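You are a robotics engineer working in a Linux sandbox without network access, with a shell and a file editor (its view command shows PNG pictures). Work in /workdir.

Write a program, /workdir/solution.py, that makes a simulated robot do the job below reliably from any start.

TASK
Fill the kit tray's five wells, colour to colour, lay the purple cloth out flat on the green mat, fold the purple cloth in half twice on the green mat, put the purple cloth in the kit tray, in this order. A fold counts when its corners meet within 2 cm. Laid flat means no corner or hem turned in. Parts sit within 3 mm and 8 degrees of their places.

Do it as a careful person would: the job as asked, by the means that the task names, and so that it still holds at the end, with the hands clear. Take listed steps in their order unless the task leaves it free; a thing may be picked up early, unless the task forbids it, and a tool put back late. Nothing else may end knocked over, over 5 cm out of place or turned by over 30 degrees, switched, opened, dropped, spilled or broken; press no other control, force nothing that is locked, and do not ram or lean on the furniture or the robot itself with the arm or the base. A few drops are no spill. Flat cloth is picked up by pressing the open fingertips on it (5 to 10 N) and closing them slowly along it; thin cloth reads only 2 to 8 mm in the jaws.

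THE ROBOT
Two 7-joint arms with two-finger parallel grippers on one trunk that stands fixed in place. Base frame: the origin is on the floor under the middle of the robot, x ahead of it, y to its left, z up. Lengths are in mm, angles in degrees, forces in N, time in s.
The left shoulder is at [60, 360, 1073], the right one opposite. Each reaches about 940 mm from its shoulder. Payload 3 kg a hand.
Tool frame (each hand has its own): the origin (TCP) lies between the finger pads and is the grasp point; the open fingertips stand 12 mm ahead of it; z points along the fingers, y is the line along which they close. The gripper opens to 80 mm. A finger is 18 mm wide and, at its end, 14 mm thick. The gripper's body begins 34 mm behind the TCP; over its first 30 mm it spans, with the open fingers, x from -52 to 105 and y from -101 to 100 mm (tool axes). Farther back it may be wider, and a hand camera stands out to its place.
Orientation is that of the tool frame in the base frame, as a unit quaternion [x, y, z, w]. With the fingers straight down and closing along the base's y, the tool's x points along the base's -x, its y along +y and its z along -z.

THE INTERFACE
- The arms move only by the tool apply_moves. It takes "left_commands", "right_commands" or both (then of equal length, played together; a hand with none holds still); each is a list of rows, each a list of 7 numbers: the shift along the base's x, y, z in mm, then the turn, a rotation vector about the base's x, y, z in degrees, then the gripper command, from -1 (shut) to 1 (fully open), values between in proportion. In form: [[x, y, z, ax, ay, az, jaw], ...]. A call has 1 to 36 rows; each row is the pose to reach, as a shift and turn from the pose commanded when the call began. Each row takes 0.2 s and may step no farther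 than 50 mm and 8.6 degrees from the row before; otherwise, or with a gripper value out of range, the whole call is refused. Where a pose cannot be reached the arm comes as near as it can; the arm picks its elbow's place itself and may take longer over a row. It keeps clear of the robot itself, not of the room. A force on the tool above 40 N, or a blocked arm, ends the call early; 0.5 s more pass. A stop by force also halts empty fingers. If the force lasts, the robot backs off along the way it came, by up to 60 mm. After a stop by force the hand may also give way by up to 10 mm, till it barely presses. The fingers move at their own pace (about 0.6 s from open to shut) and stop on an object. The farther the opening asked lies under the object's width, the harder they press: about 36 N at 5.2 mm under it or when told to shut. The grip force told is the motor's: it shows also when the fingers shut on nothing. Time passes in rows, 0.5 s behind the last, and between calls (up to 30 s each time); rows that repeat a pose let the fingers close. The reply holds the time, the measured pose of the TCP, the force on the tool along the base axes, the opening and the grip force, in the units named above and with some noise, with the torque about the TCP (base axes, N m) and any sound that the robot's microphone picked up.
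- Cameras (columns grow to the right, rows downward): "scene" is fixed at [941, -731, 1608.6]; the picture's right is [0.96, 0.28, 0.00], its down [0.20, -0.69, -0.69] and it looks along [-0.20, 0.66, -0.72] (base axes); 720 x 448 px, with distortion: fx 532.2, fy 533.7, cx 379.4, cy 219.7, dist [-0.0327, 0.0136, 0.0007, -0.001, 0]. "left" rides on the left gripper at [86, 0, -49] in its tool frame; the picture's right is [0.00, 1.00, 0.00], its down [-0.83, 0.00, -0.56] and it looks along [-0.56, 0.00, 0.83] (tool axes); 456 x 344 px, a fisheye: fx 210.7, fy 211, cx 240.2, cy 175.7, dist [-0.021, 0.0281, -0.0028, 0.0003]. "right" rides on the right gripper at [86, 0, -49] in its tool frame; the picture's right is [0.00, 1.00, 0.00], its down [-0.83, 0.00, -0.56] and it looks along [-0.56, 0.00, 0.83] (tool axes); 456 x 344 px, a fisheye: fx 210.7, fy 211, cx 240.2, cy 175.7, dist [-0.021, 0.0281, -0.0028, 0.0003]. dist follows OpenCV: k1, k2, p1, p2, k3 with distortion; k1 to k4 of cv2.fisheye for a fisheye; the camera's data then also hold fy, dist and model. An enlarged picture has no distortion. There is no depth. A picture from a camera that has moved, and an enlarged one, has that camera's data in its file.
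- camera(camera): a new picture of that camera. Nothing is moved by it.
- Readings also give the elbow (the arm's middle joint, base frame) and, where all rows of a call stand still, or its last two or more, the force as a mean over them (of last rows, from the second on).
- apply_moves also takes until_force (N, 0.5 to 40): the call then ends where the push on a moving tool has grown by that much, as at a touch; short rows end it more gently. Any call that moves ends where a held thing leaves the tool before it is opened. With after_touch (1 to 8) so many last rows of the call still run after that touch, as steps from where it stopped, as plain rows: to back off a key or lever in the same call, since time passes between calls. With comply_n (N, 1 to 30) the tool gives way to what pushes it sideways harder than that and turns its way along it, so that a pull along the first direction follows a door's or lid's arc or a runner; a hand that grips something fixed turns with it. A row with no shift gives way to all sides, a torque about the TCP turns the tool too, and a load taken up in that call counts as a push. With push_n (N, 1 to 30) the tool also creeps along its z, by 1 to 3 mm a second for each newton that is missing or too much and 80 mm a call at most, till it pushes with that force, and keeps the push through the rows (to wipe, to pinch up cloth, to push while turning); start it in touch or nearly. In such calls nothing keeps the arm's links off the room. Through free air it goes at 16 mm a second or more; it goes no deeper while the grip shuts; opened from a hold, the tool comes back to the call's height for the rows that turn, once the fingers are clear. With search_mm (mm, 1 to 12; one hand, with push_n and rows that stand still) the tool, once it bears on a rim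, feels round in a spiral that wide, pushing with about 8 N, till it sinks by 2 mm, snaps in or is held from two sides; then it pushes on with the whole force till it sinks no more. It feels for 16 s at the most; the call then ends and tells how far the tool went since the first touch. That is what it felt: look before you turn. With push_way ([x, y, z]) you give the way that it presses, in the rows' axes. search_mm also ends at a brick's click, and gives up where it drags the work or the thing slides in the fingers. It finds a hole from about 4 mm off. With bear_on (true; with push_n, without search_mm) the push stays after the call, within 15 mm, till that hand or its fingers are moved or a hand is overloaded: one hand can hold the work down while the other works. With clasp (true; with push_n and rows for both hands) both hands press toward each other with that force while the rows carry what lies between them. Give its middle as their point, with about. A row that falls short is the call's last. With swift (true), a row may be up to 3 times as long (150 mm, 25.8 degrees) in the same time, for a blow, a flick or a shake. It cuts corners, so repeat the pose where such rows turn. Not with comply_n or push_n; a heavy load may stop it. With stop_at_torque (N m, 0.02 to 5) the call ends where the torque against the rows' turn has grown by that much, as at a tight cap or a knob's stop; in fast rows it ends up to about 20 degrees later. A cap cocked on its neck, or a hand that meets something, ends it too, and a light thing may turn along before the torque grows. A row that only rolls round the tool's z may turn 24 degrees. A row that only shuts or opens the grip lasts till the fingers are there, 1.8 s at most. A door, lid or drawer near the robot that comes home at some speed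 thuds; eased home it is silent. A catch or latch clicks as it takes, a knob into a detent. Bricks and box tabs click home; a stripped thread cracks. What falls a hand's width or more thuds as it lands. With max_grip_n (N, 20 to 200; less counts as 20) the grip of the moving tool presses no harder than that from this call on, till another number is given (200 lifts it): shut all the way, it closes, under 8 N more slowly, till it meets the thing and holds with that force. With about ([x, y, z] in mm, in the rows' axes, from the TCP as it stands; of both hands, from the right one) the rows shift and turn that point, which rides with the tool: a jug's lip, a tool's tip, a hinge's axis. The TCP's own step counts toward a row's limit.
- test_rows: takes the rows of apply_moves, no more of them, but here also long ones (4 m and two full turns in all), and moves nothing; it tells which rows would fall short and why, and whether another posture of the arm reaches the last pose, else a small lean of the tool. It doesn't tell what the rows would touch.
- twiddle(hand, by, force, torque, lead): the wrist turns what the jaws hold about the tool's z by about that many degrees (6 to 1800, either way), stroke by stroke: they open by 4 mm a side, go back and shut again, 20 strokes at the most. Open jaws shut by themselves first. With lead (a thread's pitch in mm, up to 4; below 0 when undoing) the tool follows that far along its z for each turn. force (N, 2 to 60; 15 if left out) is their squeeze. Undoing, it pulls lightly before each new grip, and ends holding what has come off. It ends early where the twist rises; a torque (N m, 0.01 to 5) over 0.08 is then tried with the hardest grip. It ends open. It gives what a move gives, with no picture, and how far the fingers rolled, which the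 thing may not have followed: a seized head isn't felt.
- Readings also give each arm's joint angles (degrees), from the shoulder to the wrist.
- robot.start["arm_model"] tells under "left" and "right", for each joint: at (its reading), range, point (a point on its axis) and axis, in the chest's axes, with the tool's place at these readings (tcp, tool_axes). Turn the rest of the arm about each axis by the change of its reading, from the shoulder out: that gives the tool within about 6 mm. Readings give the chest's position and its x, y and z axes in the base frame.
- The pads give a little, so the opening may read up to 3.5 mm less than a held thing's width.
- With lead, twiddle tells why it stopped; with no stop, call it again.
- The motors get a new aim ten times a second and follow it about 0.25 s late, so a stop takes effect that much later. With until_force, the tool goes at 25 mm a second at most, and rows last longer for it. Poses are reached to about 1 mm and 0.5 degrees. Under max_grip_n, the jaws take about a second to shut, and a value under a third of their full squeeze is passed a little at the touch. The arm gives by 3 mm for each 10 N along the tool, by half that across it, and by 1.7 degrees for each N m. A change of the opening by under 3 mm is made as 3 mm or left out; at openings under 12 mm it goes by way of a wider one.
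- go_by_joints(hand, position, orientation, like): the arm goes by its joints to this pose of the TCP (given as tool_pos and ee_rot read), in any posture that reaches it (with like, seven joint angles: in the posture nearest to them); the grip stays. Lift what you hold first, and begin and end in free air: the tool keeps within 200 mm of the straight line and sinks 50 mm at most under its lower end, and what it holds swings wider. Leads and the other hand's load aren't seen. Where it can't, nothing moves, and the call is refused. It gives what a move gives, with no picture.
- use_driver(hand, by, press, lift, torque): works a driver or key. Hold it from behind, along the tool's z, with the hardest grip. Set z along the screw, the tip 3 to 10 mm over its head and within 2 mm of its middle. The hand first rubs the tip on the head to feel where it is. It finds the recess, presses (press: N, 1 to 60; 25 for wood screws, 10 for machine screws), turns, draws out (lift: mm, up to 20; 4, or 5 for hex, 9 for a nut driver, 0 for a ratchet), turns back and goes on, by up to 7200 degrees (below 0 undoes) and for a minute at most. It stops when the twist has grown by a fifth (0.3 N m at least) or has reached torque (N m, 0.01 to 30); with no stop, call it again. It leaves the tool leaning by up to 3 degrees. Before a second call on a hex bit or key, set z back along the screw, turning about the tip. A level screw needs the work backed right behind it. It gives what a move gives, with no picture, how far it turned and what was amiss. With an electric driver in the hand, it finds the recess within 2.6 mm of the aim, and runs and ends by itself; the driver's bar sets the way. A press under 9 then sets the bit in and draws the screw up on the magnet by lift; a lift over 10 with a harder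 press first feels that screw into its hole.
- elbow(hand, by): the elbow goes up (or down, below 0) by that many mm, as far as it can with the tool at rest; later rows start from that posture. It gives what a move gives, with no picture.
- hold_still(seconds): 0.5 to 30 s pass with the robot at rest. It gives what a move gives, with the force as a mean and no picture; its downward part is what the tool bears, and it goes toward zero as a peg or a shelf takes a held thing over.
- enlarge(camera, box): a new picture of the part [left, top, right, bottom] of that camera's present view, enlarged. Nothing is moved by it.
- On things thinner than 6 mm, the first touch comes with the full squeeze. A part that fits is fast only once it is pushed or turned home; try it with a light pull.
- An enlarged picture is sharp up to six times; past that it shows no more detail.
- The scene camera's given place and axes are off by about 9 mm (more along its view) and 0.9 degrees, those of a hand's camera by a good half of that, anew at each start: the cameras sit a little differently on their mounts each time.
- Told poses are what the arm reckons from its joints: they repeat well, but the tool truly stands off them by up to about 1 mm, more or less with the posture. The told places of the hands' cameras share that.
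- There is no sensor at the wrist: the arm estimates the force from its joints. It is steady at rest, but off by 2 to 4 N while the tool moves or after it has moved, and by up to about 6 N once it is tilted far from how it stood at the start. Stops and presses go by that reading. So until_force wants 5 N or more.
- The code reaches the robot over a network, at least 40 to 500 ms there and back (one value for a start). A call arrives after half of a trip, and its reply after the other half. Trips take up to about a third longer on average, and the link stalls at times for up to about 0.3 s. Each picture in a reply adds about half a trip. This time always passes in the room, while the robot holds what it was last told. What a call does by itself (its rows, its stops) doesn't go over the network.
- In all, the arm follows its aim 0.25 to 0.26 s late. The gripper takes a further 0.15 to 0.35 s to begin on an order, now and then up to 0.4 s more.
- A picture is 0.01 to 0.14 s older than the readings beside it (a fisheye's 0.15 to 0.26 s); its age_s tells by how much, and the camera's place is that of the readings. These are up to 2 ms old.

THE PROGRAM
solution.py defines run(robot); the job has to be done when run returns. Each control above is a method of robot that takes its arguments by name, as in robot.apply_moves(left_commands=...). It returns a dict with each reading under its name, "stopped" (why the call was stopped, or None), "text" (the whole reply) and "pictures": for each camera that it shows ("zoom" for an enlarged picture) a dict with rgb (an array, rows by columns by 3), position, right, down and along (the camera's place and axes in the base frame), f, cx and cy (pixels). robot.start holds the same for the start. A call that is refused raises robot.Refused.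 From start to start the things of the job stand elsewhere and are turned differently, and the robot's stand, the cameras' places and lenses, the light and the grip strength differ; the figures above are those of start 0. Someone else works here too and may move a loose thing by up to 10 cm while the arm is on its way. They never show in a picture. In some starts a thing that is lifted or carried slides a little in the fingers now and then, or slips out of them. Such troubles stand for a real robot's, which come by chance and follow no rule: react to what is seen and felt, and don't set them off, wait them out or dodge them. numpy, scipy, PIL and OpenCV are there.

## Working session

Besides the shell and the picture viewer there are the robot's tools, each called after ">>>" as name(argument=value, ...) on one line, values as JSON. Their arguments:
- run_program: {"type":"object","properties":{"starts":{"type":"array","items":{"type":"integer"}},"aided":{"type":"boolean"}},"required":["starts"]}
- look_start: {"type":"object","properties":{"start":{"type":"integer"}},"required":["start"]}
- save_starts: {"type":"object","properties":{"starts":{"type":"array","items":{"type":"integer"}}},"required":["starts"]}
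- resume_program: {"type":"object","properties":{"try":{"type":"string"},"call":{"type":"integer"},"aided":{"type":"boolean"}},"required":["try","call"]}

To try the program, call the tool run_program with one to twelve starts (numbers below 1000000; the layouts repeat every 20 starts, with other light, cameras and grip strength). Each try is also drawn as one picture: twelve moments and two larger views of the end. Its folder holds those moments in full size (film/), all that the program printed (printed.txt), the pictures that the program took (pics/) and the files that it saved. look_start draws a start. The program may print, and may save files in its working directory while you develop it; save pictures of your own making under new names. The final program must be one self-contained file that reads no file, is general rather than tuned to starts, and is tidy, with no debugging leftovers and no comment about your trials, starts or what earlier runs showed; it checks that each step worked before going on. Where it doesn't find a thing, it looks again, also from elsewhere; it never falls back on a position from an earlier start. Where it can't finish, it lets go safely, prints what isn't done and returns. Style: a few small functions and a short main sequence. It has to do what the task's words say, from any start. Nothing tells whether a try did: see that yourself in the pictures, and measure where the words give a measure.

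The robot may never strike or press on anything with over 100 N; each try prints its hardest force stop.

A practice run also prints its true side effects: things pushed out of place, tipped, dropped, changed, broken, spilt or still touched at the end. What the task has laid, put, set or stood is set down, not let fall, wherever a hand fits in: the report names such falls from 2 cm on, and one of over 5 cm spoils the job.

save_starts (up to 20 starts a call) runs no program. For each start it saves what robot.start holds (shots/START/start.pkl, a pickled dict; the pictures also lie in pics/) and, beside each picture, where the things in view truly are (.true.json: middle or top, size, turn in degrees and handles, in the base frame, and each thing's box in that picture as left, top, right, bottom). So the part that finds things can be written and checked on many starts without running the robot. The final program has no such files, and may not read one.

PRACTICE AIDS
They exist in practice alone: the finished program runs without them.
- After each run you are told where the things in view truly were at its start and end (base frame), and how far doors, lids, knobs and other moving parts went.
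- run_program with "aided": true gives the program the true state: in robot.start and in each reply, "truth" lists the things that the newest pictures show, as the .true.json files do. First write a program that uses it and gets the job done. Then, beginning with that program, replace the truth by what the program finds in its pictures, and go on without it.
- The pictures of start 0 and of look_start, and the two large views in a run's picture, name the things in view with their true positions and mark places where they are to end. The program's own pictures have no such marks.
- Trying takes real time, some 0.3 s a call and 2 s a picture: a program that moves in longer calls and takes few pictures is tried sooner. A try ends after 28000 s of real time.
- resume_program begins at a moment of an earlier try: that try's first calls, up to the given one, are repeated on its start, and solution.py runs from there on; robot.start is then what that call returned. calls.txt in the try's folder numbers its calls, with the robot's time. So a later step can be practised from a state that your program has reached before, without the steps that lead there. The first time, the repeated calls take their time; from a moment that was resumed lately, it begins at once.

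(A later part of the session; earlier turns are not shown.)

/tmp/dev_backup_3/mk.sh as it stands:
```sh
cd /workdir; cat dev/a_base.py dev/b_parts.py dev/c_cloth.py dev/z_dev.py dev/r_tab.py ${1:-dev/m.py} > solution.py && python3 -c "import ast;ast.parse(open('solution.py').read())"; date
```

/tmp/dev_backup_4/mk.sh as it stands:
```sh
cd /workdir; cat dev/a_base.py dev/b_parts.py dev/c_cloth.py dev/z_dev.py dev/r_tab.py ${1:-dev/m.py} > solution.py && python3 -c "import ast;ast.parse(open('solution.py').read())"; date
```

View /workdir/dev/s.png

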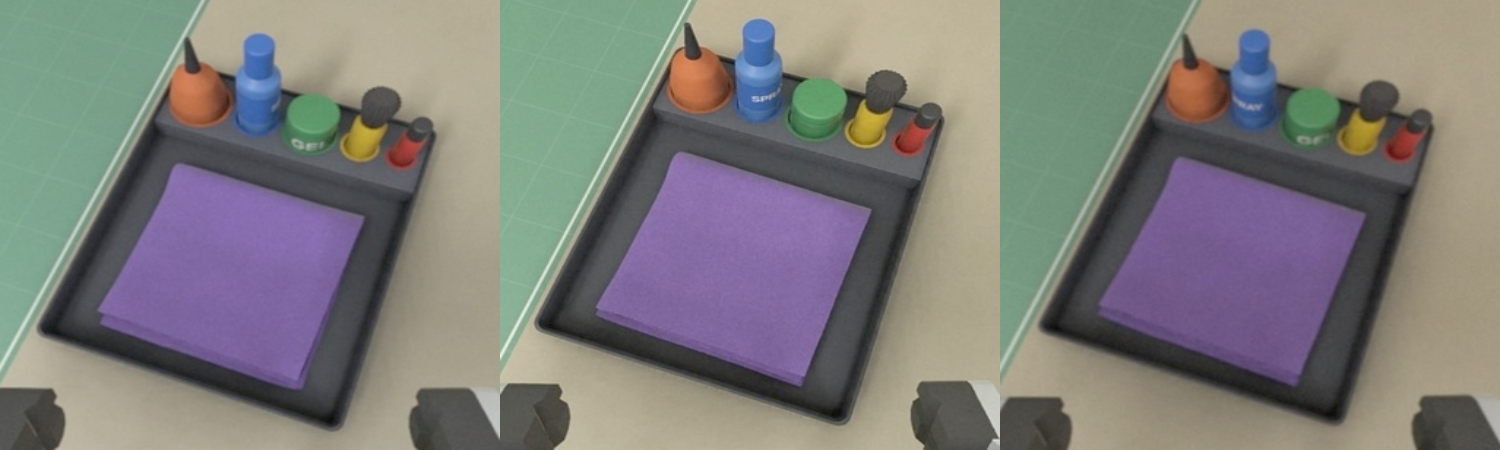

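```bash
cd /workdir && wc -l dev/*.py && cat dev/mk.sh && cat dev/a_base.py
```

```text
   347 dev/a_base.py
   600 dev/b_parts.py
    63 dev/base.py
    75 dev/bot0.py
   412 dev/c_cloth.py
   169 dev/c_try.py
    35 dev/chain.py
    20 dev/col.py
    15 dev/col2.py
    31 dev/d_main.py
    17 dev/dsheet.py
    58 dev/fit1.py
    37 dev/fstat.py
    32 dev/held.py
    10 dev/k2.py
    18 dev/k3.py
    11 dev/k4.py
    38 dev/kin.py
    46 dev/lib0.py
     0 dev/m.py
     5 dev/m_cloth.py
     6 dev/m_parts.py
     6 dev/m_r.py
    18 dev/mkres.py
     9 dev/mont.py
    12 dev/names.py
    25 dev/off.py
     1 dev/r_tab.py
    19 dev/sheet.py
    19 dev/surv.py
     8 dev/t1.py
    31 dev/t2.py
    16 dev/t3.py
    15 dev/tr.py
   128 dev/z_dev.py
  2352 total
cd /workdir; cat dev/a_base.py dev/b_parts.py dev/c_cloth.py dev/d_main.py dev/z_dev.py dev/r_tab.py ${1:-dev/m.py} > solution.py && python3 -c "import ast;ast.parse(open('solution.py').read())"; date
"""Pack the cleaning kit: five parts into their wells, then the purple cloth laid flat, folded twice and put in."""
from collections import namedtuple
from itertools import product

import cv2
import numpy as np
from scipy.ndimage import gaussian_filter1d, map_coordinates, minimum_filter1d
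from scipy.optimize import least_squares
from scipy.spatial.transform import Rotation

HANDS = ("left", "right")
UP = np.array([0.0, 0.0, 1.0])
CAMERA_AHEAD = {"left": 180.0, "right": -180.0}  # the roll that puts a hand's camera on its far side
LOOK_DOWN = 34.0                                 # the tilt at which that camera looks straight down
PARKED = {"left": [520, 560, 1050, 23, 20, 180], "right": [560, -380, 1050, 0, 20, -180]}
UPRIGHT_ARM = [0, 0, 0, 120, 0, 75, -170]        # joint angles of either arm's usual posture


class Trouble(Exception):
    """A step could not be done."""


# ---------------------------------------------------------------- geometry

def unit(v):
    v = np.asarray(v, float)
    return v / np.linalg.norm(v, axis=-1, keepdims=True)


def dist(a, b):
    return np.linalg.norm(np.asarray(a, float) - b, axis=-1)


def wrap(angle):
    return (angle + 180.0) % 360.0 - 180.0


def bearing(v):
    return float(np.degrees(np.arctan2(v[1], v[0])))


def toward(angle):
    return np.stack([np.cos(np.radians(angle)), np.sin(np.radians(angle))], -1)


def at_height(points, z):
    points = np.asarray(points, float)[..., :2]
    return np.concatenate([points, np.full(points.shape[:-1] + (1,), float(z))], -1)


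def raised(pose, rise):
    return np.r_[pose[:2], pose[2] + rise, pose[3:]]


def around(centre, radius):
    """Points on the ball of that radius, to frame a picture."""
    return np.asarray(centre, float) + radius * np.vstack([np.eye(3), -np.eye(3)])


def attitude(heading, tilt, roll):
    """Fingers down, leaning by tilt toward heading, rolled about their own axis."""
    return Rotation.from_euler("ZYZ", [heading, 180.0 - tilt, roll], degrees=True)


class Frame(namedtuple("Frame", "middle yaw size", defaults=[None])):
    """Level axes on the table, and the rectangle of that size round their origin."""

    def place(self, x, y):
        return self.middle + np.multiply.outer(x, toward(self.yaw)) + np.multiply.outer(y, toward(self.yaw + 90))

    def local(self, points):
        return (np.asarray(points)[..., :2] - self.middle) @ toward(self.yaw + np.array([0, 90])).T

    def corners(self):
        """Near right, far right, far left, near left."""
        return self.place(*(np.array([[-1, -1], [1, -1], [1, 1], [-1, 1]]) * self.size / 2).T)

    def border(self, count=30):
        corners = self.corners()
        return np.linspace(corners, np.roll(corners, -1, 0), count, endpoint=False).reshape(-1, 2)


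def fit_frame(rim, guess):
    """The rectangle that most of the rim lies on. A side that does not show is placed by the guessed size."""
    def misses(p, scale):
        gap = np.max(abs(Frame(p[:2], p[2]).local(rim)) - p[3:] / 2, axis=1) / scale
        return np.r_[np.sign(gap) * np.sqrt(np.log1p(gap ** 2)), (p[3:] - guess.size) / 8]

    p = np.r_[guess.middle, guess.yaw, guess.size]
    for scale in (15.0, 5.0, 2.0):
        p = least_squares(misses, p, args=(scale,), max_nfev=30).x
    return Frame(p[:2], p[2], p[3:])


def rectangle(rim, expected):
    """The rectangle on a rim, in the turn that is nearest to the expected one."""
    middle, size, angle = cv2.minAreaRect(np.float32(rim))
    turns = 2 if np.ptp(expected.size) > 40 else 4  # how often in a full turn it looks the same
    angle += 90 * (np.argmax(size) != np.argmax(expected.size))
    return fit_frame(rim, Frame(middle, expected.yaw + wrap(turns * (angle - expected.yaw)) / turns, expected.size))


# ---------------------------------------------------------------- pictures

HUES = {"red": (-14, 13, 0.38), "orange": (11, 29, 0.55), "yellow": (34, 60, 0.56), "green": (90, 175, 0.2),
        "blue": (198, 240, 0.27), "purple": (247, 310, 0.2)}  # hue from, hue to, least saturation
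MAT_TINT = np.array([0.68, 1.0, 0.80])


class View:
    """A picture with its camera model; mount corrects the camera's told place, gain its colour cast."""

    def __init__(self, pic, mount, gain):
        self.pic, self.gain = pic, gain
        axes = np.array([pic["right"], pic["down"], pic["along"]], float).T
        self.origin = np.array(pic["position"], float) + axes @ mount[:3]
        self.axes = axes @ Rotation.from_rotvec(mount[3:], degrees=True).as_matrix()
        self.K = np.array([[pic["f"], 0, pic["cx"]], [0, pic.get("fy", pic["f"]), pic["cy"]], [0, 0, 1.0]])
        self.fisheye = pic.get("model") == "fisheye"
        self.lens = np.array(pic.get("dist", np.zeros(5)), float)
        self.size = np.array(np.shape(pic["rgb"])[1::-1])

    def on_plane(self, pixels, z):
        undistort = cv2.fisheye.undistortPoints if self.fisheye else cv2.undistortPoints
        flat = undistort(np.asarray(pixels, float).reshape(-1, 1, 2), self.K, self.lens).reshape(-1, 2)
        rays = np.c_[flat, np.ones(len(flat))] @ self.axes.T
        return self.origin + rays * (z - self.origin[2]) / np.minimum(rays[:, 2:], -1e-3)

    def pixels(self, points):
        local = (np.asarray(points, float) - self.origin) @ self.axes
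        flat = local[..., :2] / np.maximum(local[..., 2:], 1e-3)
        r = np.maximum(np.linalg.norm(flat, axis=-1, keepdims=True), 1e-9)
        if self.fisheye:
            a = np.arctan(r)
            flat = flat * a * (1 + sum(k * a ** (2 * i + 2) for i, k in enumerate(self.lens))) / r
        else:
            flat = flat * (1 + self.lens[0] * r ** 2 + self.lens[1] * r ** 4)
        return flat * np.diag(self.K)[:2] + self.K[:2, 2]

    def sample(self, image, points):
        """The values of image where those points show."""
        px = self.pixels(points)
        return map_coordinates(image.astype(np.float32), [px[..., 1], px[..., 0]], order=1)

    def colours(self, blur=0.8):
        rgb = np.asarray(self.pic["rgb"], np.float32) * np.float32(self.gain / 255)
        return cv2.GaussianBlur(rgb, (0, 0), blur) + 1e-3

    def mask(self, colour):
        """Where that colour shows; "mat" and "pot" are the bluer and the purer green."""
        rgb = self.colours(1.3 if colour in ("mat", "pot") else 0.8)
        hue, saturation, value = cv2.split(cv2.cvtColor(rgb, cv2.COLOR_RGB2HSV))
        low, high, least = HUES.get(colour, HUES["green"])
        mask = ((hue - low) % 360 < high - low) & (saturation > least) & (saturation * value > 0.035)
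        if colour in ("mat", "pot"):
            mask &= (rgb[..., 2] < 0.93 * MAT_TINT[2] * rgb[..., 1]) == (colour == "pot")
        return mask.astype(np.uint8)


def blobs(mask, least=20):
    """The connected patches of a mask, largest first."""
    count, labels, stats, _ = cv2.connectedComponentsWithStats(mask)
    order = sorted(range(1, count), key=lambda k: -stats[k, cv2.CC_STAT_AREA])
    return [(labels == k).astype(np.uint8) for k in order if stats[k, cv2.CC_STAT_AREA] >= least]


def rim_of(mask):
    contours = cv2.findContours(mask, cv2.RETR_EXTERNAL, cv2.CHAIN_APPROX_NONE)[0]
    return max(contours, key=len)[:, 0].astype(float)


# ---------------------------------------------------------------- the robot

def pressing(force):
    return dict(push_n=force, push_way=[0, 0, -1])


class Rig:
    """The two arms and their cameras. A pose is [x, y, z, heading, tilt, roll, opening]."""

    def __init__(self, robot):
        self.robot, self.reading = robot, robot.start
        self.angles = {h: self.read_angles(h, np.zeros(3)) for h in HANDS}
        self.opening = {h: float(self.reading[h + "_width"]) for h in HANDS}
        self.mount = {h: np.zeros(6) for h in HANDS}
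        self.gain = {h: np.ones(3) for h in HANDS}
        chest = np.array(self.reading["chest position"], float)
        self.shoulder = {h: chest + robot.start["arm_model"][h]["point"][0] for h in HANDS}
        self.lens = {h: self.in_tool_frame(h, robot.start["pictures"][h]) for h in HANDS}
        self.table = 740.0  # a first guess, measured along with the cameras' mounts

    def read_angles(self, hand, near):
        back = self.turn(hand).inv()
        return least_squares(lambda a: np.r_[(attitude(*a) * back).as_rotvec(degrees=True), (a - near) / 30], near).x

    def in_tool_frame(self, hand, pic):
        back = self.turn(hand).inv()
        axes = {k: back.apply(np.array(pic[k], float)) for k in ("right", "down", "along")}
        return dict(pic, position=back.apply(pic["position"] - self.at(hand)), **axes)

    def at(self, hand):
        return np.array(self.reading[hand + "_tool_pos"], float)

    def turn(self, hand):
        return Rotation.from_quat(self.reading[hand + "_ee_rot"])

    def pose(self, hand):
        return np.r_[self.at(hand), self.angles[hand], self.opening[hand]]

    def width(self, hand):
        return self.reading[hand + "_width"]

    def radial(self, hand, point):
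        return bearing(np.asarray(point)[:2] - self.shoulder[hand][:2])

    def spare_reach(self, hand, pose):
        """How much farther the wrist could stretch from the shoulder at this pose."""
        along = attitude(*pose[3:6]).apply(UP)
        out = np.asarray(pose[:3], float) - 207 * along - self.shoulder[hand]
        return 716 - np.linalg.norm(out - 88 * unit(out - (out @ along) * along))

    def rows(self, hand, path):
        back = self.turn(hand).inv()
        return [np.r_[p[:3] - self.at(hand), (attitude(*p[3:6]) * back).as_rotvec(degrees=True),
                      np.clip(p[6] / 40 - 1, -1, 1)].tolist() for p in np.asarray(path, float)]

    def paths(self, ways, step=45.0, rest=0):
        """Rows that take each hand through its waypoints, easing in and out. What a waypoint leaves out stays."""
        knots = {}
        for hand, way in ways.items():
            points = [self.pose(hand)]
            for point in way:
                points.append(np.r_[point, points[-1][len(point):]])
            knots[hand] = np.array(points)
        legs = [np.diff(points, axis=0) for points in knots.values()]
        cost = np.max([np.maximum(dist(d[:, :3], 0) / step, np.abs(d[:, 3:6]).sum(1) / 7.5) for d in legs], axis=0)
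        clock = np.r_[0, np.cumsum(np.maximum(cost, 1e-3))]
        count = int(np.ceil(clock[-1]))
        pace = np.r_[1, 2, np.full(count - 2, 3), 2, 1] if count > 2 else np.ones(count)
        times = np.r_[np.cumsum(pace) / pace.sum(), np.ones(rest)] * clock[-1]
        return {h: np.array([np.interp(times, clock, column) for column in points.T]).T for h, points in knots.items()}

    def can_reach(self, hand, *way):
        path = self.paths({hand: way})[hand]
        rows = self.rows(hand, path[::-(len(path) // 36 + 1)][::-1])
        return "every row is in reach" in self.robot.test_rows(**{hand + "_commands": rows})["text"]

    def play(self, paths, **options):
        """Runs the hands through their rows of poses; tells why they did not get there, if so."""
        for first in range(0, len(next(iter(paths.values()))), 36):
            piece = {h: np.array(path[first:first + 36], float) for h, path in paths.items()}
            commands = {h + "_commands": self.rows(h, path) for h, path in piece.items()}
            self.reading = self.robot.apply_moves(**commands, **options)
            why = self.reading["stopped"] or next((key for key in self.reading if "out of reach" in key), None)
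            for hand, path in piece.items():
                near = min(path[::-1, 3:6], key=lambda a: (attitude(*a) * self.turn(hand).inv()).magnitude())
                self.angles[hand] = self.read_angles(hand, near) if why else path[-1, 3:6]
                self.opening[hand] = path[-1, 6]
            if why:
                return why
        return None

    def move(self, ways, step=45.0, rest=0, **options):
        return self.play(self.paths(ways, step, rest), **options)

    def go(self, hand, *way, **options):
        return self.move({hand: way}, **options)

    def swing(self, hand, pose, posture):
        """Takes a hand through free air to a pose, with its joints as near to that posture as they can be."""
        try:
            self.reading = self.robot.go_by_joints(hand=hand, position=[float(v) for v in pose[:3]], like=posture,
                                                   orientation=attitude(*pose[3:6]).as_quat().tolist())
            self.angles[hand] = self.read_angles(hand, np.array(pose[3:6], float))
        except self.robot.Refused:
            log("swing refused")  #D
            self.go(hand, pose[:6])

    def park(self, *hands):
        for hand in hands:
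            if self.at(hand)[2] < self.table + 160:
                self.go(hand, at_height(self.at(hand), self.table + 170))
            if dist(self.pose(hand)[:6], PARKED[hand]) > 10:
                self.swing(hand, PARKED[hand], UPRIGHT_ARM)

    def free_hand(self, place):
        """The hand that serves that place; the other one goes out of its way."""
        hand, other = HANDS if place[1] > -20 else HANDS[::-1]
        self.park(other)
        return hand

    def upright(self, hand, point, yaw, most_tilt=0):
        """Fingers down at point, closing across yaw; they lean outward only as far as the reach asks."""
        out = self.radial(hand, point)
        roll = wrap(out - yaw - 0.3 * CAMERA_AHEAD[hand]) + 0.3 * CAMERA_AHEAD[hand]
        tilts = (t for t in range(0, most_tilt, 2) if self.spare_reach(hand, np.r_[point, out, t, 0]) > 15)
        return np.r_[point, out, next(tilts, most_tilt), roll]

    def touch_down(self, hand, pose):
        """Comes down on something at a pose; tells whether the fingers met it there."""
        return (not self.go(hand, raised(pose, 90), raised(pose, 45))
                and self.go(hand, raised(pose, -6), step=5, until_force=5) and dist(self.at(hand), pose[:3]) < 25)

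    def jaws(self, hands, opening, rows=4, **options):
        return self.play({h: [np.r_[self.pose(h)[:6], opening]] * rows for h in hands}, **options)

    def view(self, hand, pic):
        return View(pic, self.mount[hand], self.gain[hand])

    def look(self, hand):
        return self.view(hand, self.robot.camera(camera=hand)["pictures"][hand])

    def overview(self):
        return View(self.robot.camera(camera="scene")["pictures"]["scene"], np.zeros(6), np.ones(3))

    def zoom(self, hand, points):
        """An enlarged picture from the hand's camera that takes in those points."""
        lens, turn = self.lens[hand], self.turn(hand)
        axes = {k: turn.apply(lens[k]) for k in ("right", "down", "along")}
        whole = self.view(hand, dict(lens, position=self.at(hand) + turn.apply(lens["position"]), **axes))
        px = whole.pixels(np.reshape(points, (-1, 3)))
        low = np.clip(px.min(0) - 3, 0, whole.size - 30)
        high = np.clip(px.max(0) + 3, low + 30, whole.size)
        reply = self.robot.enlarge(camera=hand, box=[int(v) for v in (*low, *high)])
        return self.view(hand, reply["pictures"]["zoom"])

    def eye_pose(self, hand, eye, heading, tilt=LOOK_DOWN):
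        """The pose that brings the hand's camera to that place."""
        angles = [heading, tilt, CAMERA_AHEAD[hand]]
        return np.r_[eye - attitude(*angles).apply(self.lens[hand]["position"]), angles]

    def look_over(self, hand, centre, radius):
        """A picture of the table round centre, from straight above or as nearly so as the arm reaches."""
        out = self.radial(hand, centre)
        pose = self.eye_pose(hand, at_height(centre, self.table + max(270, 1.55 * radius)), out, 20)
        pose[:2] += 1.2 * min(0, self.spare_reach(hand, pose) - 20) * toward(out)
        self.go(hand, np.r_[pose, 80], rest=1)
        return self.zoom(hand, at_height(centre + radius * toward(np.arange(0, 360, 45)), self.table))

    def balance(self, hand):
        """Takes the colour cast out of a camera's pictures by the mat's green."""
        self.gain[hand] = np.ones(3)
        view = self.look(hand)
        green = view.colours()[view.mask("green") > 0]
        if len(green) > 2000:
            self.gain[hand] = MAT_TINT / np.median(green / green[:, 1:2], axis=0)
```

```bash
cd /workdir && cat dev/b_parts.py
```

```text
# ---------------------------------------------------------------- the tray

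# A part is a solid of revolution. Its coloured pieces and its dark top are convex lists of (height, radius).
# It is gripped at the height grip with the hand leaning by tilt, and goes in after the parts named in after.
Part = namedtuple("Part", "colour side ring grip tilt after pieces top")
PARTS = [
    Part("green", -14, 20.35, 40, 36, (), [[(0, 17.7), (31, 18.1), (44.5, 18.1), (46, 16.5)]], []),
    Part("orange", 75, 23.25, 46, 40, (), [[(0, 20), (25, 21), (48, 16), (59, 6)]], [(59, 5.6), (88, 2)]),
    Part("blue", 29, 17.3, 65, 36, ("green", "orange"),
         [[(0, 14.7), (28, 15.1), (68, 15.1), (74, 9.3)], [(74, 9.3), (100, 9.3)]], []),
    Part("red", -85, 10.35, 46, 30, (), [[(0, 7.9), (50, 8)]], [(50.5, 7.3), (64, 7.3), (66, 5)]),
    Part("yellow", -53, 13.35, 70, 32, ("green", "red"), [[(0, 10.9), (50, 10.9), (55, 9)]],
         [(55, 8.5), (76, 12), (83, 9)]),
]
FLOOR, RING, WALL = 4.0, 21.0, 26.0  # heights in the tray over the table


class Tray(Frame):
    """Its x runs from the cloth's compartment to the row of wells."""

    def well(self, part):
        return self.place(95.75, part.side)

    def box(self):
        return Frame(self.middle, self.yaw, np.array([256.0, 208.0]))


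def search_tray(view, z, low, high, grain=1.5):
    """Slides and turns the pattern of five coloured rings over that part of the table."""
    grid = np.stack(np.meshgrid(np.arange(low[0], high[0], grain), np.arange(low[1], high[1], grain)), -1)
    r = np.hypot(*np.mgrid[-20:21, -20:21]) * grain
    fits = []
    for part in PARTS:
        ring, beside = abs(r - part.ring) < 1.6, abs(abs(r - part.ring) - 5.5) < 1.0
        found = view.sample(view.mask(part.colour), at_height(grid, z))
        fit = cv2.filter2D(found, -1, np.float32(ring / ring.sum() - beside / beside.sum()))
        fits.append(cv2.dilate(np.maximum(fit, 0), np.ones((2, 2))))
    best = (0.0, None)
    for yaw in np.arange(-180.0, 180.0, 2.0):
        shifts = [np.c_[np.eye(2), -part.side * toward(yaw + 90) / grain] for part in PARTS]
        score = sum(cv2.warpAffine(fit, shift, fit.shape[::-1]) for fit, shift in zip(fits, shifts))
        if score.max() > max(best[0], 1.0):
            row = grid[np.unravel_index(score.argmax(), score.shape)]
            best = (score.max(), Tray(row - 95.75 * toward(yaw), yaw))
    return best[1]


def ring_centre(view, part, guess, z):
    """The middle of a well's ring near guess, or None where no whole ring shows."""
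    rgb, centre = view.colours(), np.array(guess, float)
    chroma = (rgb.max(2) - rgb.min(2)) * cv2.dilate(view.mask(part.colour), np.ones((5, 5)))
    spokes = toward(np.arange(0, 360, 7.5))
    for span in (7.0, 4.0, 3.0):
        radii = part.ring + np.linspace(-span, span, 41)
        weight = view.sample(chroma, at_height(centre + spokes[:, None] * radii[:, None], z))
        weight = np.maximum(weight - 0.5 * weight.max(1, keepdims=True), 0)
        seen = weight.max(1) > 0.015
        if seen.sum() < 30:
            return None
        ridge = centre + spokes[seen] * (weight[seen] @ radii / weight[seen].sum(1))[:, None]
        fit = least_squares(lambda p: dist(ridge, p[:2]) - p[2], [*centre, part.ring], loss="cauchy", f_scale=0.3)
        centre = fit.x[:2]
    return centre if np.sum(abs(fit.fun) < 0.4) > 28 and abs(fit.x[2] / part.ring - 1) < 0.15 else None


def frame_wells(rig, hand, tray):
    return rig.zoom(hand, at_height(tray.place(np.array([60, 60, 130, 130]), np.array([-110, 110] * 2)),
                                    rig.table + RING))


def find_tray(rig):
    """Looks for the tray from one place after another."""
    for eye in ([720, -160], [680, 40], [740, -380], [560, -160]):
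        rig.go("right", rig.eye_pose("right", np.r_[eye, rig.table + 340], rig.radial("right", eye)), rest=1)
        rig.balance("right")
        low, high = np.add(eye, [-200, -260]), np.add(eye, [300, 260])
        view = rig.zoom("right", at_height([low, high], rig.table))
        tray = search_tray(view, rig.table + RING, low, high)
        if tray:
            return tray
    raise Trouble("the kit tray was not found")


def calibrate(rig, hand, tray, poses):
    """Fits the camera's mount, the table's height and the tray's place to views of the rings from those poses."""
    shots = []
    for pose in poses:
        rig.go(hand, pose, rest=1)
        if hand == "left" and not shots:
            rig.balance(hand)
        view, z = frame_wells(rig, hand, tray), rig.table + RING
        near = search_tray(view, z, tray.place(95.75, 0) - 130, tray.place(95.75, 0) + 130)
        rings = [(part, ring_centre(view, part, near.well(part), z)) for part in PARTS] if near else []
        rings = [(part, centre) for part, centre in rings if centre is not None]
        if len(rings) >= 4:
            shots.append((view.pic, [part for part, _ in rings], view.pixels(at_height([c for _, c in rings], z))))

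    def misses(p):
        model = Tray(p[7:9], p[9])
        gaps = [View(pic, p[:6], 1).on_plane(px, p[6] + RING)[:, :2] - [model.well(part) for part in parts]
                for pic, parts, px in shots]
        return np.r_[np.concatenate(gaps).ravel() / 0.3, p[:3] / 4, p[3:6] / 0.5]

    if len(shots) < 3:
        return None
    fit = least_squares(misses, np.r_[np.zeros(6), rig.table, tray.middle, tray.yaw])
    log("calib", hand, fit.x, np.abs(fit.fun[:-6]).max() * .3, len(shots))  #D
    if np.abs(fit.fun[:-6]).max() > 5:
        return None
    rig.mount[hand], rig.table = fit.x[:6], fit.x[6]
    return Tray(fit.x[7:9], fit.x[9])


def measure_tray(rig):
    """Finds the tray and calibrates both hands' cameras on it."""
    for _ in range(3):
        tray = find_tray(rig)
        for hand, other, side in (("left", "right", -1), ("right", "left", 1)):
            rig.park(other)
            row = at_height(tray.place(95.75, 0), rig.table)
            out = rig.radial(hand, row)
            poses = [rig.eye_pose(hand, row + np.r_[-back * toward(out + side * turn), height], out + side * turn, tilt)
                     for back, height, turn, tilt in ((70, 310, 0, 55), (45, 250, 40, 28), (25, 230, 0, 22),
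                                                      (55, 230, -35, 44))]
            tray = calibrate(rig, hand, tray, poses)
            if not tray:
                rig.park(hand)
                break
        else:
            return tray
    raise Trouble("the tray's wells could not be measured")


def shows_in_well(view, part, foot):
    """Whether the part's colour fills the space over its well."""
    height, radius = part.pieces[0][-1][0], part.pieces[0][0][1]
    across = unit(np.cross(UP, foot - view.origin))
    body = [foot + h * UP + r * across for h in np.linspace(24, height - 4, 9) for r in np.linspace(-0.6, 0.6, 7) * radius]
    log("well", part.colour, view.sample(part_mask(view, part), body).mean())  #D
    return view.sample(part_mask(view, part), body).mean() > 0.65


def inspect_tray(rig, tray):
    """Where the tray stands now, by its dark outline, and the parts that show in their wells."""
    rig.park("left")
    eye = at_height(tray.middle - 110 * toward(rig.radial("right", tray.middle)), rig.table + 320)
    rig.go("right", np.r_[rig.eye_pose("right", eye, rig.radial("right", eye), LOOK_DOWN + 15), 80], rest=1)
    view = rig.zoom("right", around(at_height(tray.middle, rig.table), 220))
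    brightness, length = view.colours().max(2), tray.box().size[0]
    for patch in blobs(np.uint8(brightness < 0.55 * np.percentile(brightness, 75)), 5000):
        rim = view.on_plane(rim_of(patch), rig.table + WALL)[:, :2]
        box = rectangle(rim, tray.box())
        seen = Tray(box.place((length - box.size[0]) / 2, 0), box.yaw)  # parts may hide the far wall
        fits = np.mean(dist(seen.box().border()[:, None], rim).min(1) < 3) > 0.6
        log("tray", seen.middle - tray.middle, seen.yaw - tray.yaw, box.size, np.mean(dist(seen.box().border()[:, None], rim).min(1) < 3))  #D
        if fits and dist(seen.box().corners(), tray.box().corners()).max() > 4.5:
            tray = seen
    save("tray", np.array(view.pic["rgb"]))  #D
    return tray, [part for part in PARTS if shows_in_well(view, part, home(rig, tray, part).foot)]


# ---------------------------------------------------------------- seeing the parts

Stance = namedtuple("Stance", "foot axis")
STANDING, LYING = (20, 20, 0.2, 0.1, 0.1, 0.1), (20, 20, 0.2, 0.1, 0.1, 30)
HELD, SLIPPING = (3, 3, 0.1, 3, 3, 0.1), (3, 3, 10, 3, 3, 0.1)
VIEWPOINTS = [([790, -110], [610, -160]), ([730, -330], [610, -170]), ([700, 60], [620, -120]),
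              ([720, -30], [630, 110]), ([540, 130], [680, 100]), ([620, 0], [770, 0]), ([600, -200], [770, -160]),
              ([560, -420], [720, -400]), ([700, -560], [720, -380])]  # where the camera goes, and what it looks at


def skin(profile, stance, count=32):
    """Points on the circles of a profile."""
    side = unit(np.cross(stance.axis, [0.31, 0.57, 0.76]))
    spokes = toward(np.arange(count) * 360 / count) @ [side, np.cross(stance.axis, side)]
    return np.vstack([stance.foot + height * stance.axis + radius * spokes for height, radius in profile])


def whole_profile(part):
    return np.array(sum(part.pieces, []) + part.top, float)


def outside(view, profile, stance, px):
    """By how many pixels px lie outside the outline of a convex piece."""
    points = view.pixels(skin(profile, stance))
    hull = points[cv2.convexHull(np.float32(points), returnPoints=False)[:, 0]]
    normals = unit((np.roll(hull, -1, 0) - hull) @ [[0, -1], [1, 0]] + 1e-9)
    return (px @ normals.T - (hull * normals).sum(1)).max(1)


def outside_colour(view, part, stance, px):
    gap = np.min([outside(view, piece, stance, px) for piece in part.pieces], axis=0)
    hides = part.top and (view.origin - stance.foot) @ stance.axis > part.top[0][0]
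    return np.maximum(gap, -outside(view, part.top, stance, px)) if hides else gap


def part_mask(view, part):
    return cv2.morphologyEx(view.mask("pot" if part.colour == "green" else part.colour), cv2.MORPH_OPEN,
                            np.ones((3, 3)))


def fit_part(view, part, blob, guess, slack):
    """Fits a part's outline to a patch of its colour. slack: how far it may shift (mm) and turn (degrees)."""
    inner = 0.5 if slack in (STANDING, LYING) else 1.0  # the table's glare eats into a patch
    px, slack = rim_of(blob), np.array(slack, float)
    px = px[np.all((px > 1) & (px < view.size - 2), axis=1)]
    px = px[::max(1, len(px) // 200)]
    pivot = guess.foot + part.grip * guess.axis
    grain = (pivot - view.origin) @ view.axes[:, 2] / view.K[0, 0]

    def stance(p):
        axis = Rotation.from_rotvec(p[3:] * slack[3:], degrees=True).apply(guess.axis)
        return Stance(pivot + p[:3] * slack[:3] - part.grip * axis, axis)

    def misses(p, scale):
        gap = (outside_colour(view, part, stance(p), px) + 0.5) * grain / scale
        return np.r_[np.where(gap > 0, 1, -inner) * np.sqrt(np.log1p(gap ** 2)), p]

    p = np.zeros(6)
    for scale in (4.0, 1.5, max(0.4, grain)):
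        p = least_squares(misses, p, args=(scale,), max_nfev=15).x
    return stance(p)


def agreement(view, part, patches, stance):
    """How well one of the patches fills the outline of a part with that stance, from 0 to 1."""
    box = view.pixels(skin(whole_profile(part), stance))
    low, high = np.clip([box.min(0), box.max(0) + 1], 0, view.size).astype(int)
    px = np.mgrid[low[0]:high[0], low[1]:high[1]].reshape(2, -1).T
    px = px[outside_colour(view, part, stance, px) < 0.5]
    shared = [int(patch[px[:, 1], px[:, 0]].sum()) for patch in patches]
    return max([both / (len(px) + int(patch.sum()) - both) for both, patch in zip(shared, patches)], default=0)


def likely_stances(view, part, patches, table):
    """How the part could stand or lie on the table to give one of these patches."""
    length, radius = np.max(sum(part.pieces, []), axis=0)
    for patch in patches:
        px = np.argwhere(patch)[:, ::-1]
        spots = view.on_plane(px, table + radius)
        if radius < 2 * dist(spots, spots.mean(0)).max() < 4 * length:
            foot = at_height(view.on_plane(px.mean(0), table + 0.6 * length)[0], table)
            yield fit_part(view, part, patch, Stance(foot, UP), STANDING)
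            axis = np.linalg.svd(spots - spots.mean(0), full_matrices=False)[2][0]
            for way in (axis, -axis):
                yield fit_part(view, part, patch, Stance(spots.mean(0) - way * length / 2, way), LYING)


def lies(stance):
    return stance.axis[2] < 0.5


def top_cue(view, part, stance):
    """How much the end of a lying part that is taken for its top looks it: a dark tip, or a cap of deeper colour."""
    rgb = np.log(view.colours())

    def tone(low, high, aside=0):
        points = stance.foot + np.outer(np.linspace(low, high, 9), stance.axis) + aside * np.cross(UP, stance.axis)
        return np.array([view.sample(rgb[..., k], points) for k in range(3)])

    length = whole_profile(part)[-1, 0]
    if part.top:
        tip = part.top[0][0] + 3, length - 3
        return min(abs(tone(*tip) - tone(*tip, aside)).mean() for aside in (-18, 18))
    return np.ptp(tone(length - 9, length - 3), axis=0).mean() - np.ptp(tone(3, 12), axis=0).mean()


def refit(rig, part, guess, slack):
    """A close look at a part that is thought to have that stance: the stance seen, how well it fits, the view."""
    view = rig.zoom("right", [around(guess.foot + h * guess.axis, r + 12) for h, r in whole_profile(part)])
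    wanted = np.zeros(view.size[::-1], np.uint8)
    cv2.fillConvexPoly(wanted, cv2.convexHull(np.int32(view.pixels(skin(whole_profile(part), guess)))), 1)
    blob = max(blobs(part_mask(view, part)), key=lambda b: np.sum(b & wanted), default=None)
    if blob is None or not np.any(blob & wanted):
        return guess, 0.0, view
    fits = [fit_part(view, part, blob, guess, slack)]
    if slack == STANDING:  # glare on its foot makes a part seem farther off than it is
        nearer = unit(at_height(view.origin - guess.foot, 0))
        fits += [fit_part(view, part, blob, Stance(fits[0].foot + step * nearer, UP), slack) for step in (6, 12)]
    stance = max(fits, key=lambda fit: agreement(view, part, [blob], fit))
    log("refit", part.colour, stance.foot - guess.foot, stance.axis, agreement(view, part, [blob], stance), top_cue(view, part, stance) if slack == LYING else ""); sketch(view, part, stance, blob)  #D
    return stance, agreement(view, part, [blob], stance), view


def examine(rig, part, stance):
    """A lying part's stance as seen from right above, which also tells its top from its foot. None if it is not so."""
    length = part.pieces[-1][-1][0]
    rig.look_over("right", (stance.foot + length / 2 * stance.axis)[:2], 60)
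    fits = [refit(rig, part, way, LYING) for way in (stance, Stance(stance.foot + length * stance.axis, -stance.axis))]
    stance, quality, _ = max(fits, key=lambda fit: fit[1] + top_cue(fit[2], part, fit[0]))
< truncated lines 292-319 >
...n guesses[part.colour] if not lies(guess)]
                stance = examine(rig, part, stance)
                log("lying", part.colour, *(stance or [None]), part_truth(part))  #D
            if stance:
                found[part.colour] = stance
        if len(found) == len(parts):
            break
    return found


# ---------------------------------------------------------------- moving the parts

Move = namedtuple("Move", "gap part take put")  # the hand's clearance at the part, and its poses there and at the well
WAIST = 0.6  # a lying part is first taken at this share of its grip height


def home(rig, tray, part):
    return Stance(at_height(tray.well(part), rig.table + FLOOR), UP)


def solid_points(part, stance):
    heights, radii = whole_profile(part).T
    steps = np.linspace(0, heights[-1], 12)
    return skin(list(zip(steps, np.interp(steps, heights, radii))) + [(heights[-1], 0)], stance, 12)


def obstacles(rig, tray, stances, without):
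    solids = [solid_points(part, stances[part.colour]) for part in PARTS
              if part.colour in stances and part is not without]
    block = tray.place(np.full(30, 63), np.linspace(-100, 100, 30))  # where the row of wells rises
    return np.vstack(solids + [at_height(tray.box().border(), rig.table + WALL), at_height(block, rig.table + RING)])


def clearance(pose, points):
    """The least gap between the hand at that pose and those points."""
    local = attitude(*pose[3:6]).inv().apply(points - pose[:3])
    local[:, 1] = abs(local[:, 1])
    gap = pose[6] / 2
    boxes = np.array([[[-9, gap, -10], [9, gap + 14, 12]], [[-11, gap, -34], [11, gap + 28, -10]],
                      [[-52, -1, -160], [38, 101, -34]], [[0, -1, -160], [105, 30, -34]]])  # fingertip, finger, body, camera
    over = np.maximum(boxes[:, :1] - local, local - boxes[:, 1:])
    return np.min(dist(np.maximum(over, 0), 0) + np.minimum(over.max(-1), 0))


def headroom(pose, points):
    return min(clearance(raised(pose, rise), points) for rise in (0, 15, 30, 50))


def grips(rig, point, tilt, opening, points):
    """Leaning poses at that point, the best first."""
    out = rig.radial("right", point)
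    poses = [np.r_[point, out + turn, tilt, CAMERA_AHEAD["right"], opening] for turn in range(-130, 51, 5)]
    poses = [pose for pose in poses if rig.spare_reach("right", pose) > 6]
    return sorted(poses, key=lambda pose: 0.03 * abs(pose[3] - out) - min(headroom(pose, points), 12))


def girth(part, height):
    """The width that the fingers meet at that height of a part."""
    heights, radii = whole_profile(part).T
    return 2 * np.interp(np.linspace(height - 12, height + 6, 7), heights, radii).max()


def plan_move(rig, tray, stances, part):
    """How to take a part and, if it stands, how to put it in its well."""
    stance, points = stances[part.colour], obstacles(rig, tray, stances, part)
    if lies(stance):
        point = at_height(stance.foot + WAIST * part.grip * stance.axis, max(stance.foot[2], rig.table + 15))
        takes = [np.r_[rig.upright("right", point, bearing(stance.axis) + flip, 20), girth(part, WAIST * part.grip) + 12]
                 for flip in (0, 180)]
        moves = [Move(headroom(take, points), part, take, None) for take in takes if -215 < take[5] < 105]
        return max(moves, key=lambda move: move.gap)
    width = girth(part, part.grip)
    puts = grips(rig, home(rig, tray, part).foot + part.grip * UP, part.tilt, width + 9, points)
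    for take in grips(rig, stance.foot + part.grip * UP, part.tilt, width + 16, points)[:12]:
        for put in puts[:5:2]:
            if rig.can_reach("right", raised(take, 100), take, raised(take, 100), raised(put, 60), put):
                return Move(headroom(take, points), part, take, put)
    return Move(-np.inf, part, None, None)


def first_clear(rig, tray, stances, parts):
    """The move of the first of those parts that the hand gets at freely; failing that, the least tight one."""
    moves = [Move(-np.inf, None, None, None)]
    for part in parts:
        if moves[-1].gap < 4:
            moves.append(plan_move(rig, tray, stances, part))
    return max(moves, key=lambda move: move.gap)


def carry_rise(part, take, put, points):
    """The least lift at which the hand and the part pass over everything on the way."""
    for rise in range(40, 130, 10):
        poses = np.linspace(raised(take, rise), np.r_[put[:2], take[2] + rise, put[3:]], 25)[:-5]
        under = [points[dist(points[:, :2], pose[:2]) < part.ring + 10, 2].max(initial=0) for pose in poses]
        if max(under) < take[2] - part.grip + rise - 22 and min(clearance(pose, points) for pose in poses) > 10:
            break
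    return rise


def grasp(rig, pose, width):
    """Comes down to a pose and shuts the fingers; tells whether something that wide is in them."""
    if not rig.go("right", np.r_[at_height(pose, min(rig.at("right")[2], rig.table + 135)), pose[3:]], raised(pose, 25), step=35):
        rig.go("right", pose, step=8, until_force=9)
    if dist(rig.at("right"), pose[:3]) < 7:
        rig.jaws(["right"], 0, rows=7, max_grip_n=25)
        if abs(rig.width("right") - width) < 7:
            return True
    rig.jaws(["right"], pose[6])
    rig.go("right", at_height(rig.at("right"), rig.table + 160), step=30)
    return False


def pick(rig, stances, move):
    """Grips a standing part after a last close look; tells whether it is in the fingers."""
    part, stance, pose = move.part, stances[move.part.colour], move.take
    if rig.go("right", np.r_[pose[:2] + 35 * toward(pose[3]), rig.table + 150, pose[3:6], 80], rest=1):
        return False
    seen, quality, _ = refit(rig, part, stance, STANDING)
    return (quality > 0.3 and dist(seen.foot, stance.foot) < np.clip(move.gap, 7, 20)
            and grasp(rig, np.r_[at_height(seen.foot, rig.table + part.grip), pose[3:]], girth(part, part.grip)))


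def let_go(rig):
    rig.jaws(["right"], rig.width("right") + 9)
    back = rig.at("right") + np.r_[-30 * toward(rig.angles["right"][0]), 50]
    rig.go("right", back, at_height(back, rig.table + 170), step=25)


def lower(rig, pose, top):
    """Carries the held part at the height top to a pose and lowers it till it touches; tells whether it did."""
    rig.jaws(["right"], 0, rows=2)
    way = at_height(rig.at("right"), top), np.r_[at_height(pose, top), pose[3:6]], raised(pose, 25)[:3]
    return (rig.width("right") > 5 and not rig.go("right", *way, step=30)
            and rig.go("right", raised(pose, -14)[:3], step=5, until_force=6) and rig.width("right") > 5)


def insert(rig, tray, part):
    """Sets the held part into its well, by the seen places of its foot and of the ring; tells whether it sat down."""
    z, well, drop = rig.table + RING, tray.well(part), part.grip
    for _ in range(5):
        rig.go("right", at_height(well - 65 * toward(tray.yaw), z + 25 + drop), rest=1)
        if rig.width("right") < 5:
            return False
        hangs = rig.at("right")[2] - refit(rig, part, Stance(rig.at("right") - drop * UP, UP), SLIPPING)[0].foot[2]
        drop = hangs if abs(hangs - drop) > 5 else drop
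        held, quality, _ = refit(rig, part, Stance(rig.at("right") - drop * UP, UP), HELD)
        heading, tilt, _ = rig.angles["right"]
        lean = np.degrees(np.arcsin(held.axis[:2] @ toward(heading)))
        if abs(lean) > 4:
            rig.go("right", np.r_[rig.at("right"), heading, tilt + lean])
            continue
        foot = held.foot - rig.at("right")
        ring = ring_centre(rig.zoom("right", around(at_height(well, z), 40)), part, well, z)
        log("ring", ring, well, "foot", foot, held.axis)  #D
        if quality < 0.5 or ring is None:
            return False
        rig.go("right", at_height(ring, z + 25) - foot, at_height(ring, z + 18) - foot, step=25, rest=1)
        rig.go("right", at_height(ring, rig.table + FLOOR - 6) - foot, step=5, until_force=7)
        depth = z - (rig.at("right") + foot)[2]
        log("depth", depth)  #D
        if depth > 6:
            return True
        drop += max(0.0, -1 - depth)  # it stands on the rim, which shows how far it hangs from the fingers
        rig.go("right", rig.at("right") + 25 * UP, step=15)
    return False


def bare_places(rig, own):
    """Places on the mat that have nothing near them but those points, the nearest to the right arm first."""
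    view = rig.look_over("right", np.array([670.0, 120.0]), 200)
    mat = cv2.morphologyEx(view.mask("mat"), cv2.MORPH_CLOSE, np.ones((9, 9)))
    places = np.mgrid[560:790:15, 0:250:15].reshape(2, -1).T
    spots = places[:, None] + np.vstack([radius * toward(np.arange(0, 360, 15)) for radius in (6, 18, 30, 42)])
    owned = np.array([dist(near[:, None], own[:, :2]).min(1) < 20 for near in spots])
    places = places[np.all(owned | (view.sample(mat, at_height(spots, rig.table)) > 0.5), axis=1)]
    osave(rig, view, "bare", [670, 120], 200, marks=places)  #D
    if not len(places):
        raise Trouble("there is no room on the mat to set a part down")
    return places[np.argsort(dist(places, rig.shoulder["right"][:2]))]


def seat(rig, tray, stances, move):
    """Takes a standing part to its well; where it will not go in, it is put back."""
    part, put = move.part, move.put
    if pick(rig, stances, move):
        take = rig.pose("right")
        rise = carry_rise(part, take, put, obstacles(rig, tray, stances, part))
        over = np.r_[put[:2] - 65 * toward(tray.yaw), take[2] + rise, put[3:6]]
        forced_drop(rig, part, take, rise, over)  #D
        if rig.go("right", raised(take, rise), over, step=30) or not insert(rig, tray, part):
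            lower(rig, take, take[2] + max(rise, 70))
        let_go(rig)


def set_aside(rig, tray, stances, move):
    """Puts a standing part that is in the way far out on the mat."""
    part, points = move.part, obstacles(rig, tray, stances, move.part)
    places = bare_places(rig, solid_points(part, stances[part.colour]))
    poses = [np.r_[place, rig.table + part.grip, rig.radial("right", place), move.take[4:]] for place in places]
    put = max((pose for pose in poses if rig.spare_reach("right", pose) > 25),
              key=lambda pose: dist(pose[:2], places[0]) + 10 * min(headroom(pose, points), 12))
    log("aside", part.colour, put)  #D
    if pick(rig, stances, move):
        lower(rig, put, put[2] + carry_rise(part, rig.pose("right"), put, points))
        let_go(rig)


def plan_righting(rig, part, place, heading):
    """Three poses at a place on the mat: over a part that lies along heading, leaning over its top, and with it upright."""
    height = max(16.0, whole_profile(part)[:, 1].max())
    neck = place + (1 - WAIST) * part.grip * toward(heading)
    rest = [CAMERA_AHEAD["right"], girth(part, WAIST * part.grip) + 16]
    return (np.r_[place, rig.table + height, heading, 0, rest], np.r_[neck, rig.table + height, heading, -24, rest],
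            np.r_[neck, rig.table + part.grip, heading, 66, rest])


def stand_up(rig, tray, stances, move):
    """Lays a fallen part on the mat, takes it anew from over its top and swings it upright. Tells if it got hold."""
    part, take, points = move.part, move.take, obstacles(rig, tray, stances, move.part)
    plans = (plan_righting(rig, part, place, rig.radial("right", place) - turn)
             for place, turn in product(bare_places(rig, solid_points(part, stances[part.colour])), (60, 80, 100)))
    for flat, leaning, upright in plans:
        if (all(headroom(pose, points) > 8 and rig.spare_reach("right", pose) > 10 for pose in (flat, leaning, upright))
                and rig.can_reach("right", raised(leaning, 90), leaning, raised(leaning, 90), raised(upright, 60), upright)):
            break
    else:
        raise Trouble(f"there is no room to stand the {part.colour} part up")
    lay = rig.upright("right", flat[:3], take[3] - take[5] + flat[3] - bearing(stances[part.colour].axis))
    log("righting", take, lay, leaning)  #D
    rig.go("right", np.r_[at_height(take, rig.table + 160), take[3:]])
    if not grasp(rig, take, girth(part, WAIST * part.grip)):
        return False
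    laid = lower(rig, lay, rig.table + 135)
    rig.jaws(["right"], flat[6])
    rig.go("right", rig.at("right") + 110 * UP, step=25)
    if laid and grasp(rig, leaning, girth(part, part.grip)):
        lower(rig, upright, upright[2] + 45)
    let_go(rig)
    return True


def roll_clear(rig, tray, stances, move):
    """Rolls a lying part under the shut fingertips, away from what leaves no room for the hand at it."""
    part, stance, points = move.part, stances[move.part.colour], obstacles(rig, tray, stances, move.part)
    across = np.r_[toward(bearing(stance.axis) + 90), 0]
    way = max((across, -across), key=lambda way: headroom(move.take + np.r_[25 * way, np.zeros(4)], points))
    top = at_height(move.take, stance.foot[2] + girth(part, WAIST * part.grip) / 2 + 12)
    poses = [np.r_[rig.upright("right", top + shift * way, bearing(stance.axis) + turn, 20), 0]
             for shift in range(-6, 10, 3) for turn in (0, 180, 45, 135, 225, 315, 90, 270)]
    pose = max((pose for pose in poses if -215 < pose[5] < 105), key=lambda pose: min(headroom(pose, points), 2))
    log("roll", top, way[:2], pose)  #D
    if rig.touch_down("right", pose):
        rig.go("right", rig.at("right") + 2 * (13 - (pose[:3] - top) @ way) * way, step=3, **pressing(5))
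    rig.go("right", at_height(rig.at("right"), rig.table + 160), step=25)


def fill_wells(rig, tray):
    """Seats one part after another, each time by a fresh look at the table. Gives the tray as it stands then."""
    for _ in range(30):
        tray, seated = inspect_tray(rig, tray)
        todo = [part for part in PARTS if part not in seated]
        if not todo:
            return tray
        stances = {**survey(rig, todo), **{part.colour: home(rig, tray, part) for part in seated}}
        loose = [part for part in todo if part.colour in stances]
        waiting = [part for part in loose if not lies(stances[part.colour]) and any(p.colour in part.after for p in todo)]
        move = first_clear(rig, tray, stances, [part for part in loose if part not in waiting])
        log("plan", move.part and move.part.colour, move.take, move.gap, move.put)  #D
        if move.take is None:
            break
        blockers = [part for part in waiting if headroom(move.take, solid_points(part, stances[part.colour])) < 2]
        aside = first_clear(rig, tray, stances, blockers)
        if aside.gap > 0:
            set_aside(rig, tray, stances, aside)
        elif lies(stances[move.part.colour]):
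            if move.gap < 1 or not stand_up(rig, tray, stances, move):
                roll_clear(rig, tray, stances, move)
        elif move.gap > -3:
            seat(rig, tray, stances, move)
        else:
            break
    raise Trouble("these parts could not be found, got at or seated: " + ", ".join(part.colour for part in todo))
```

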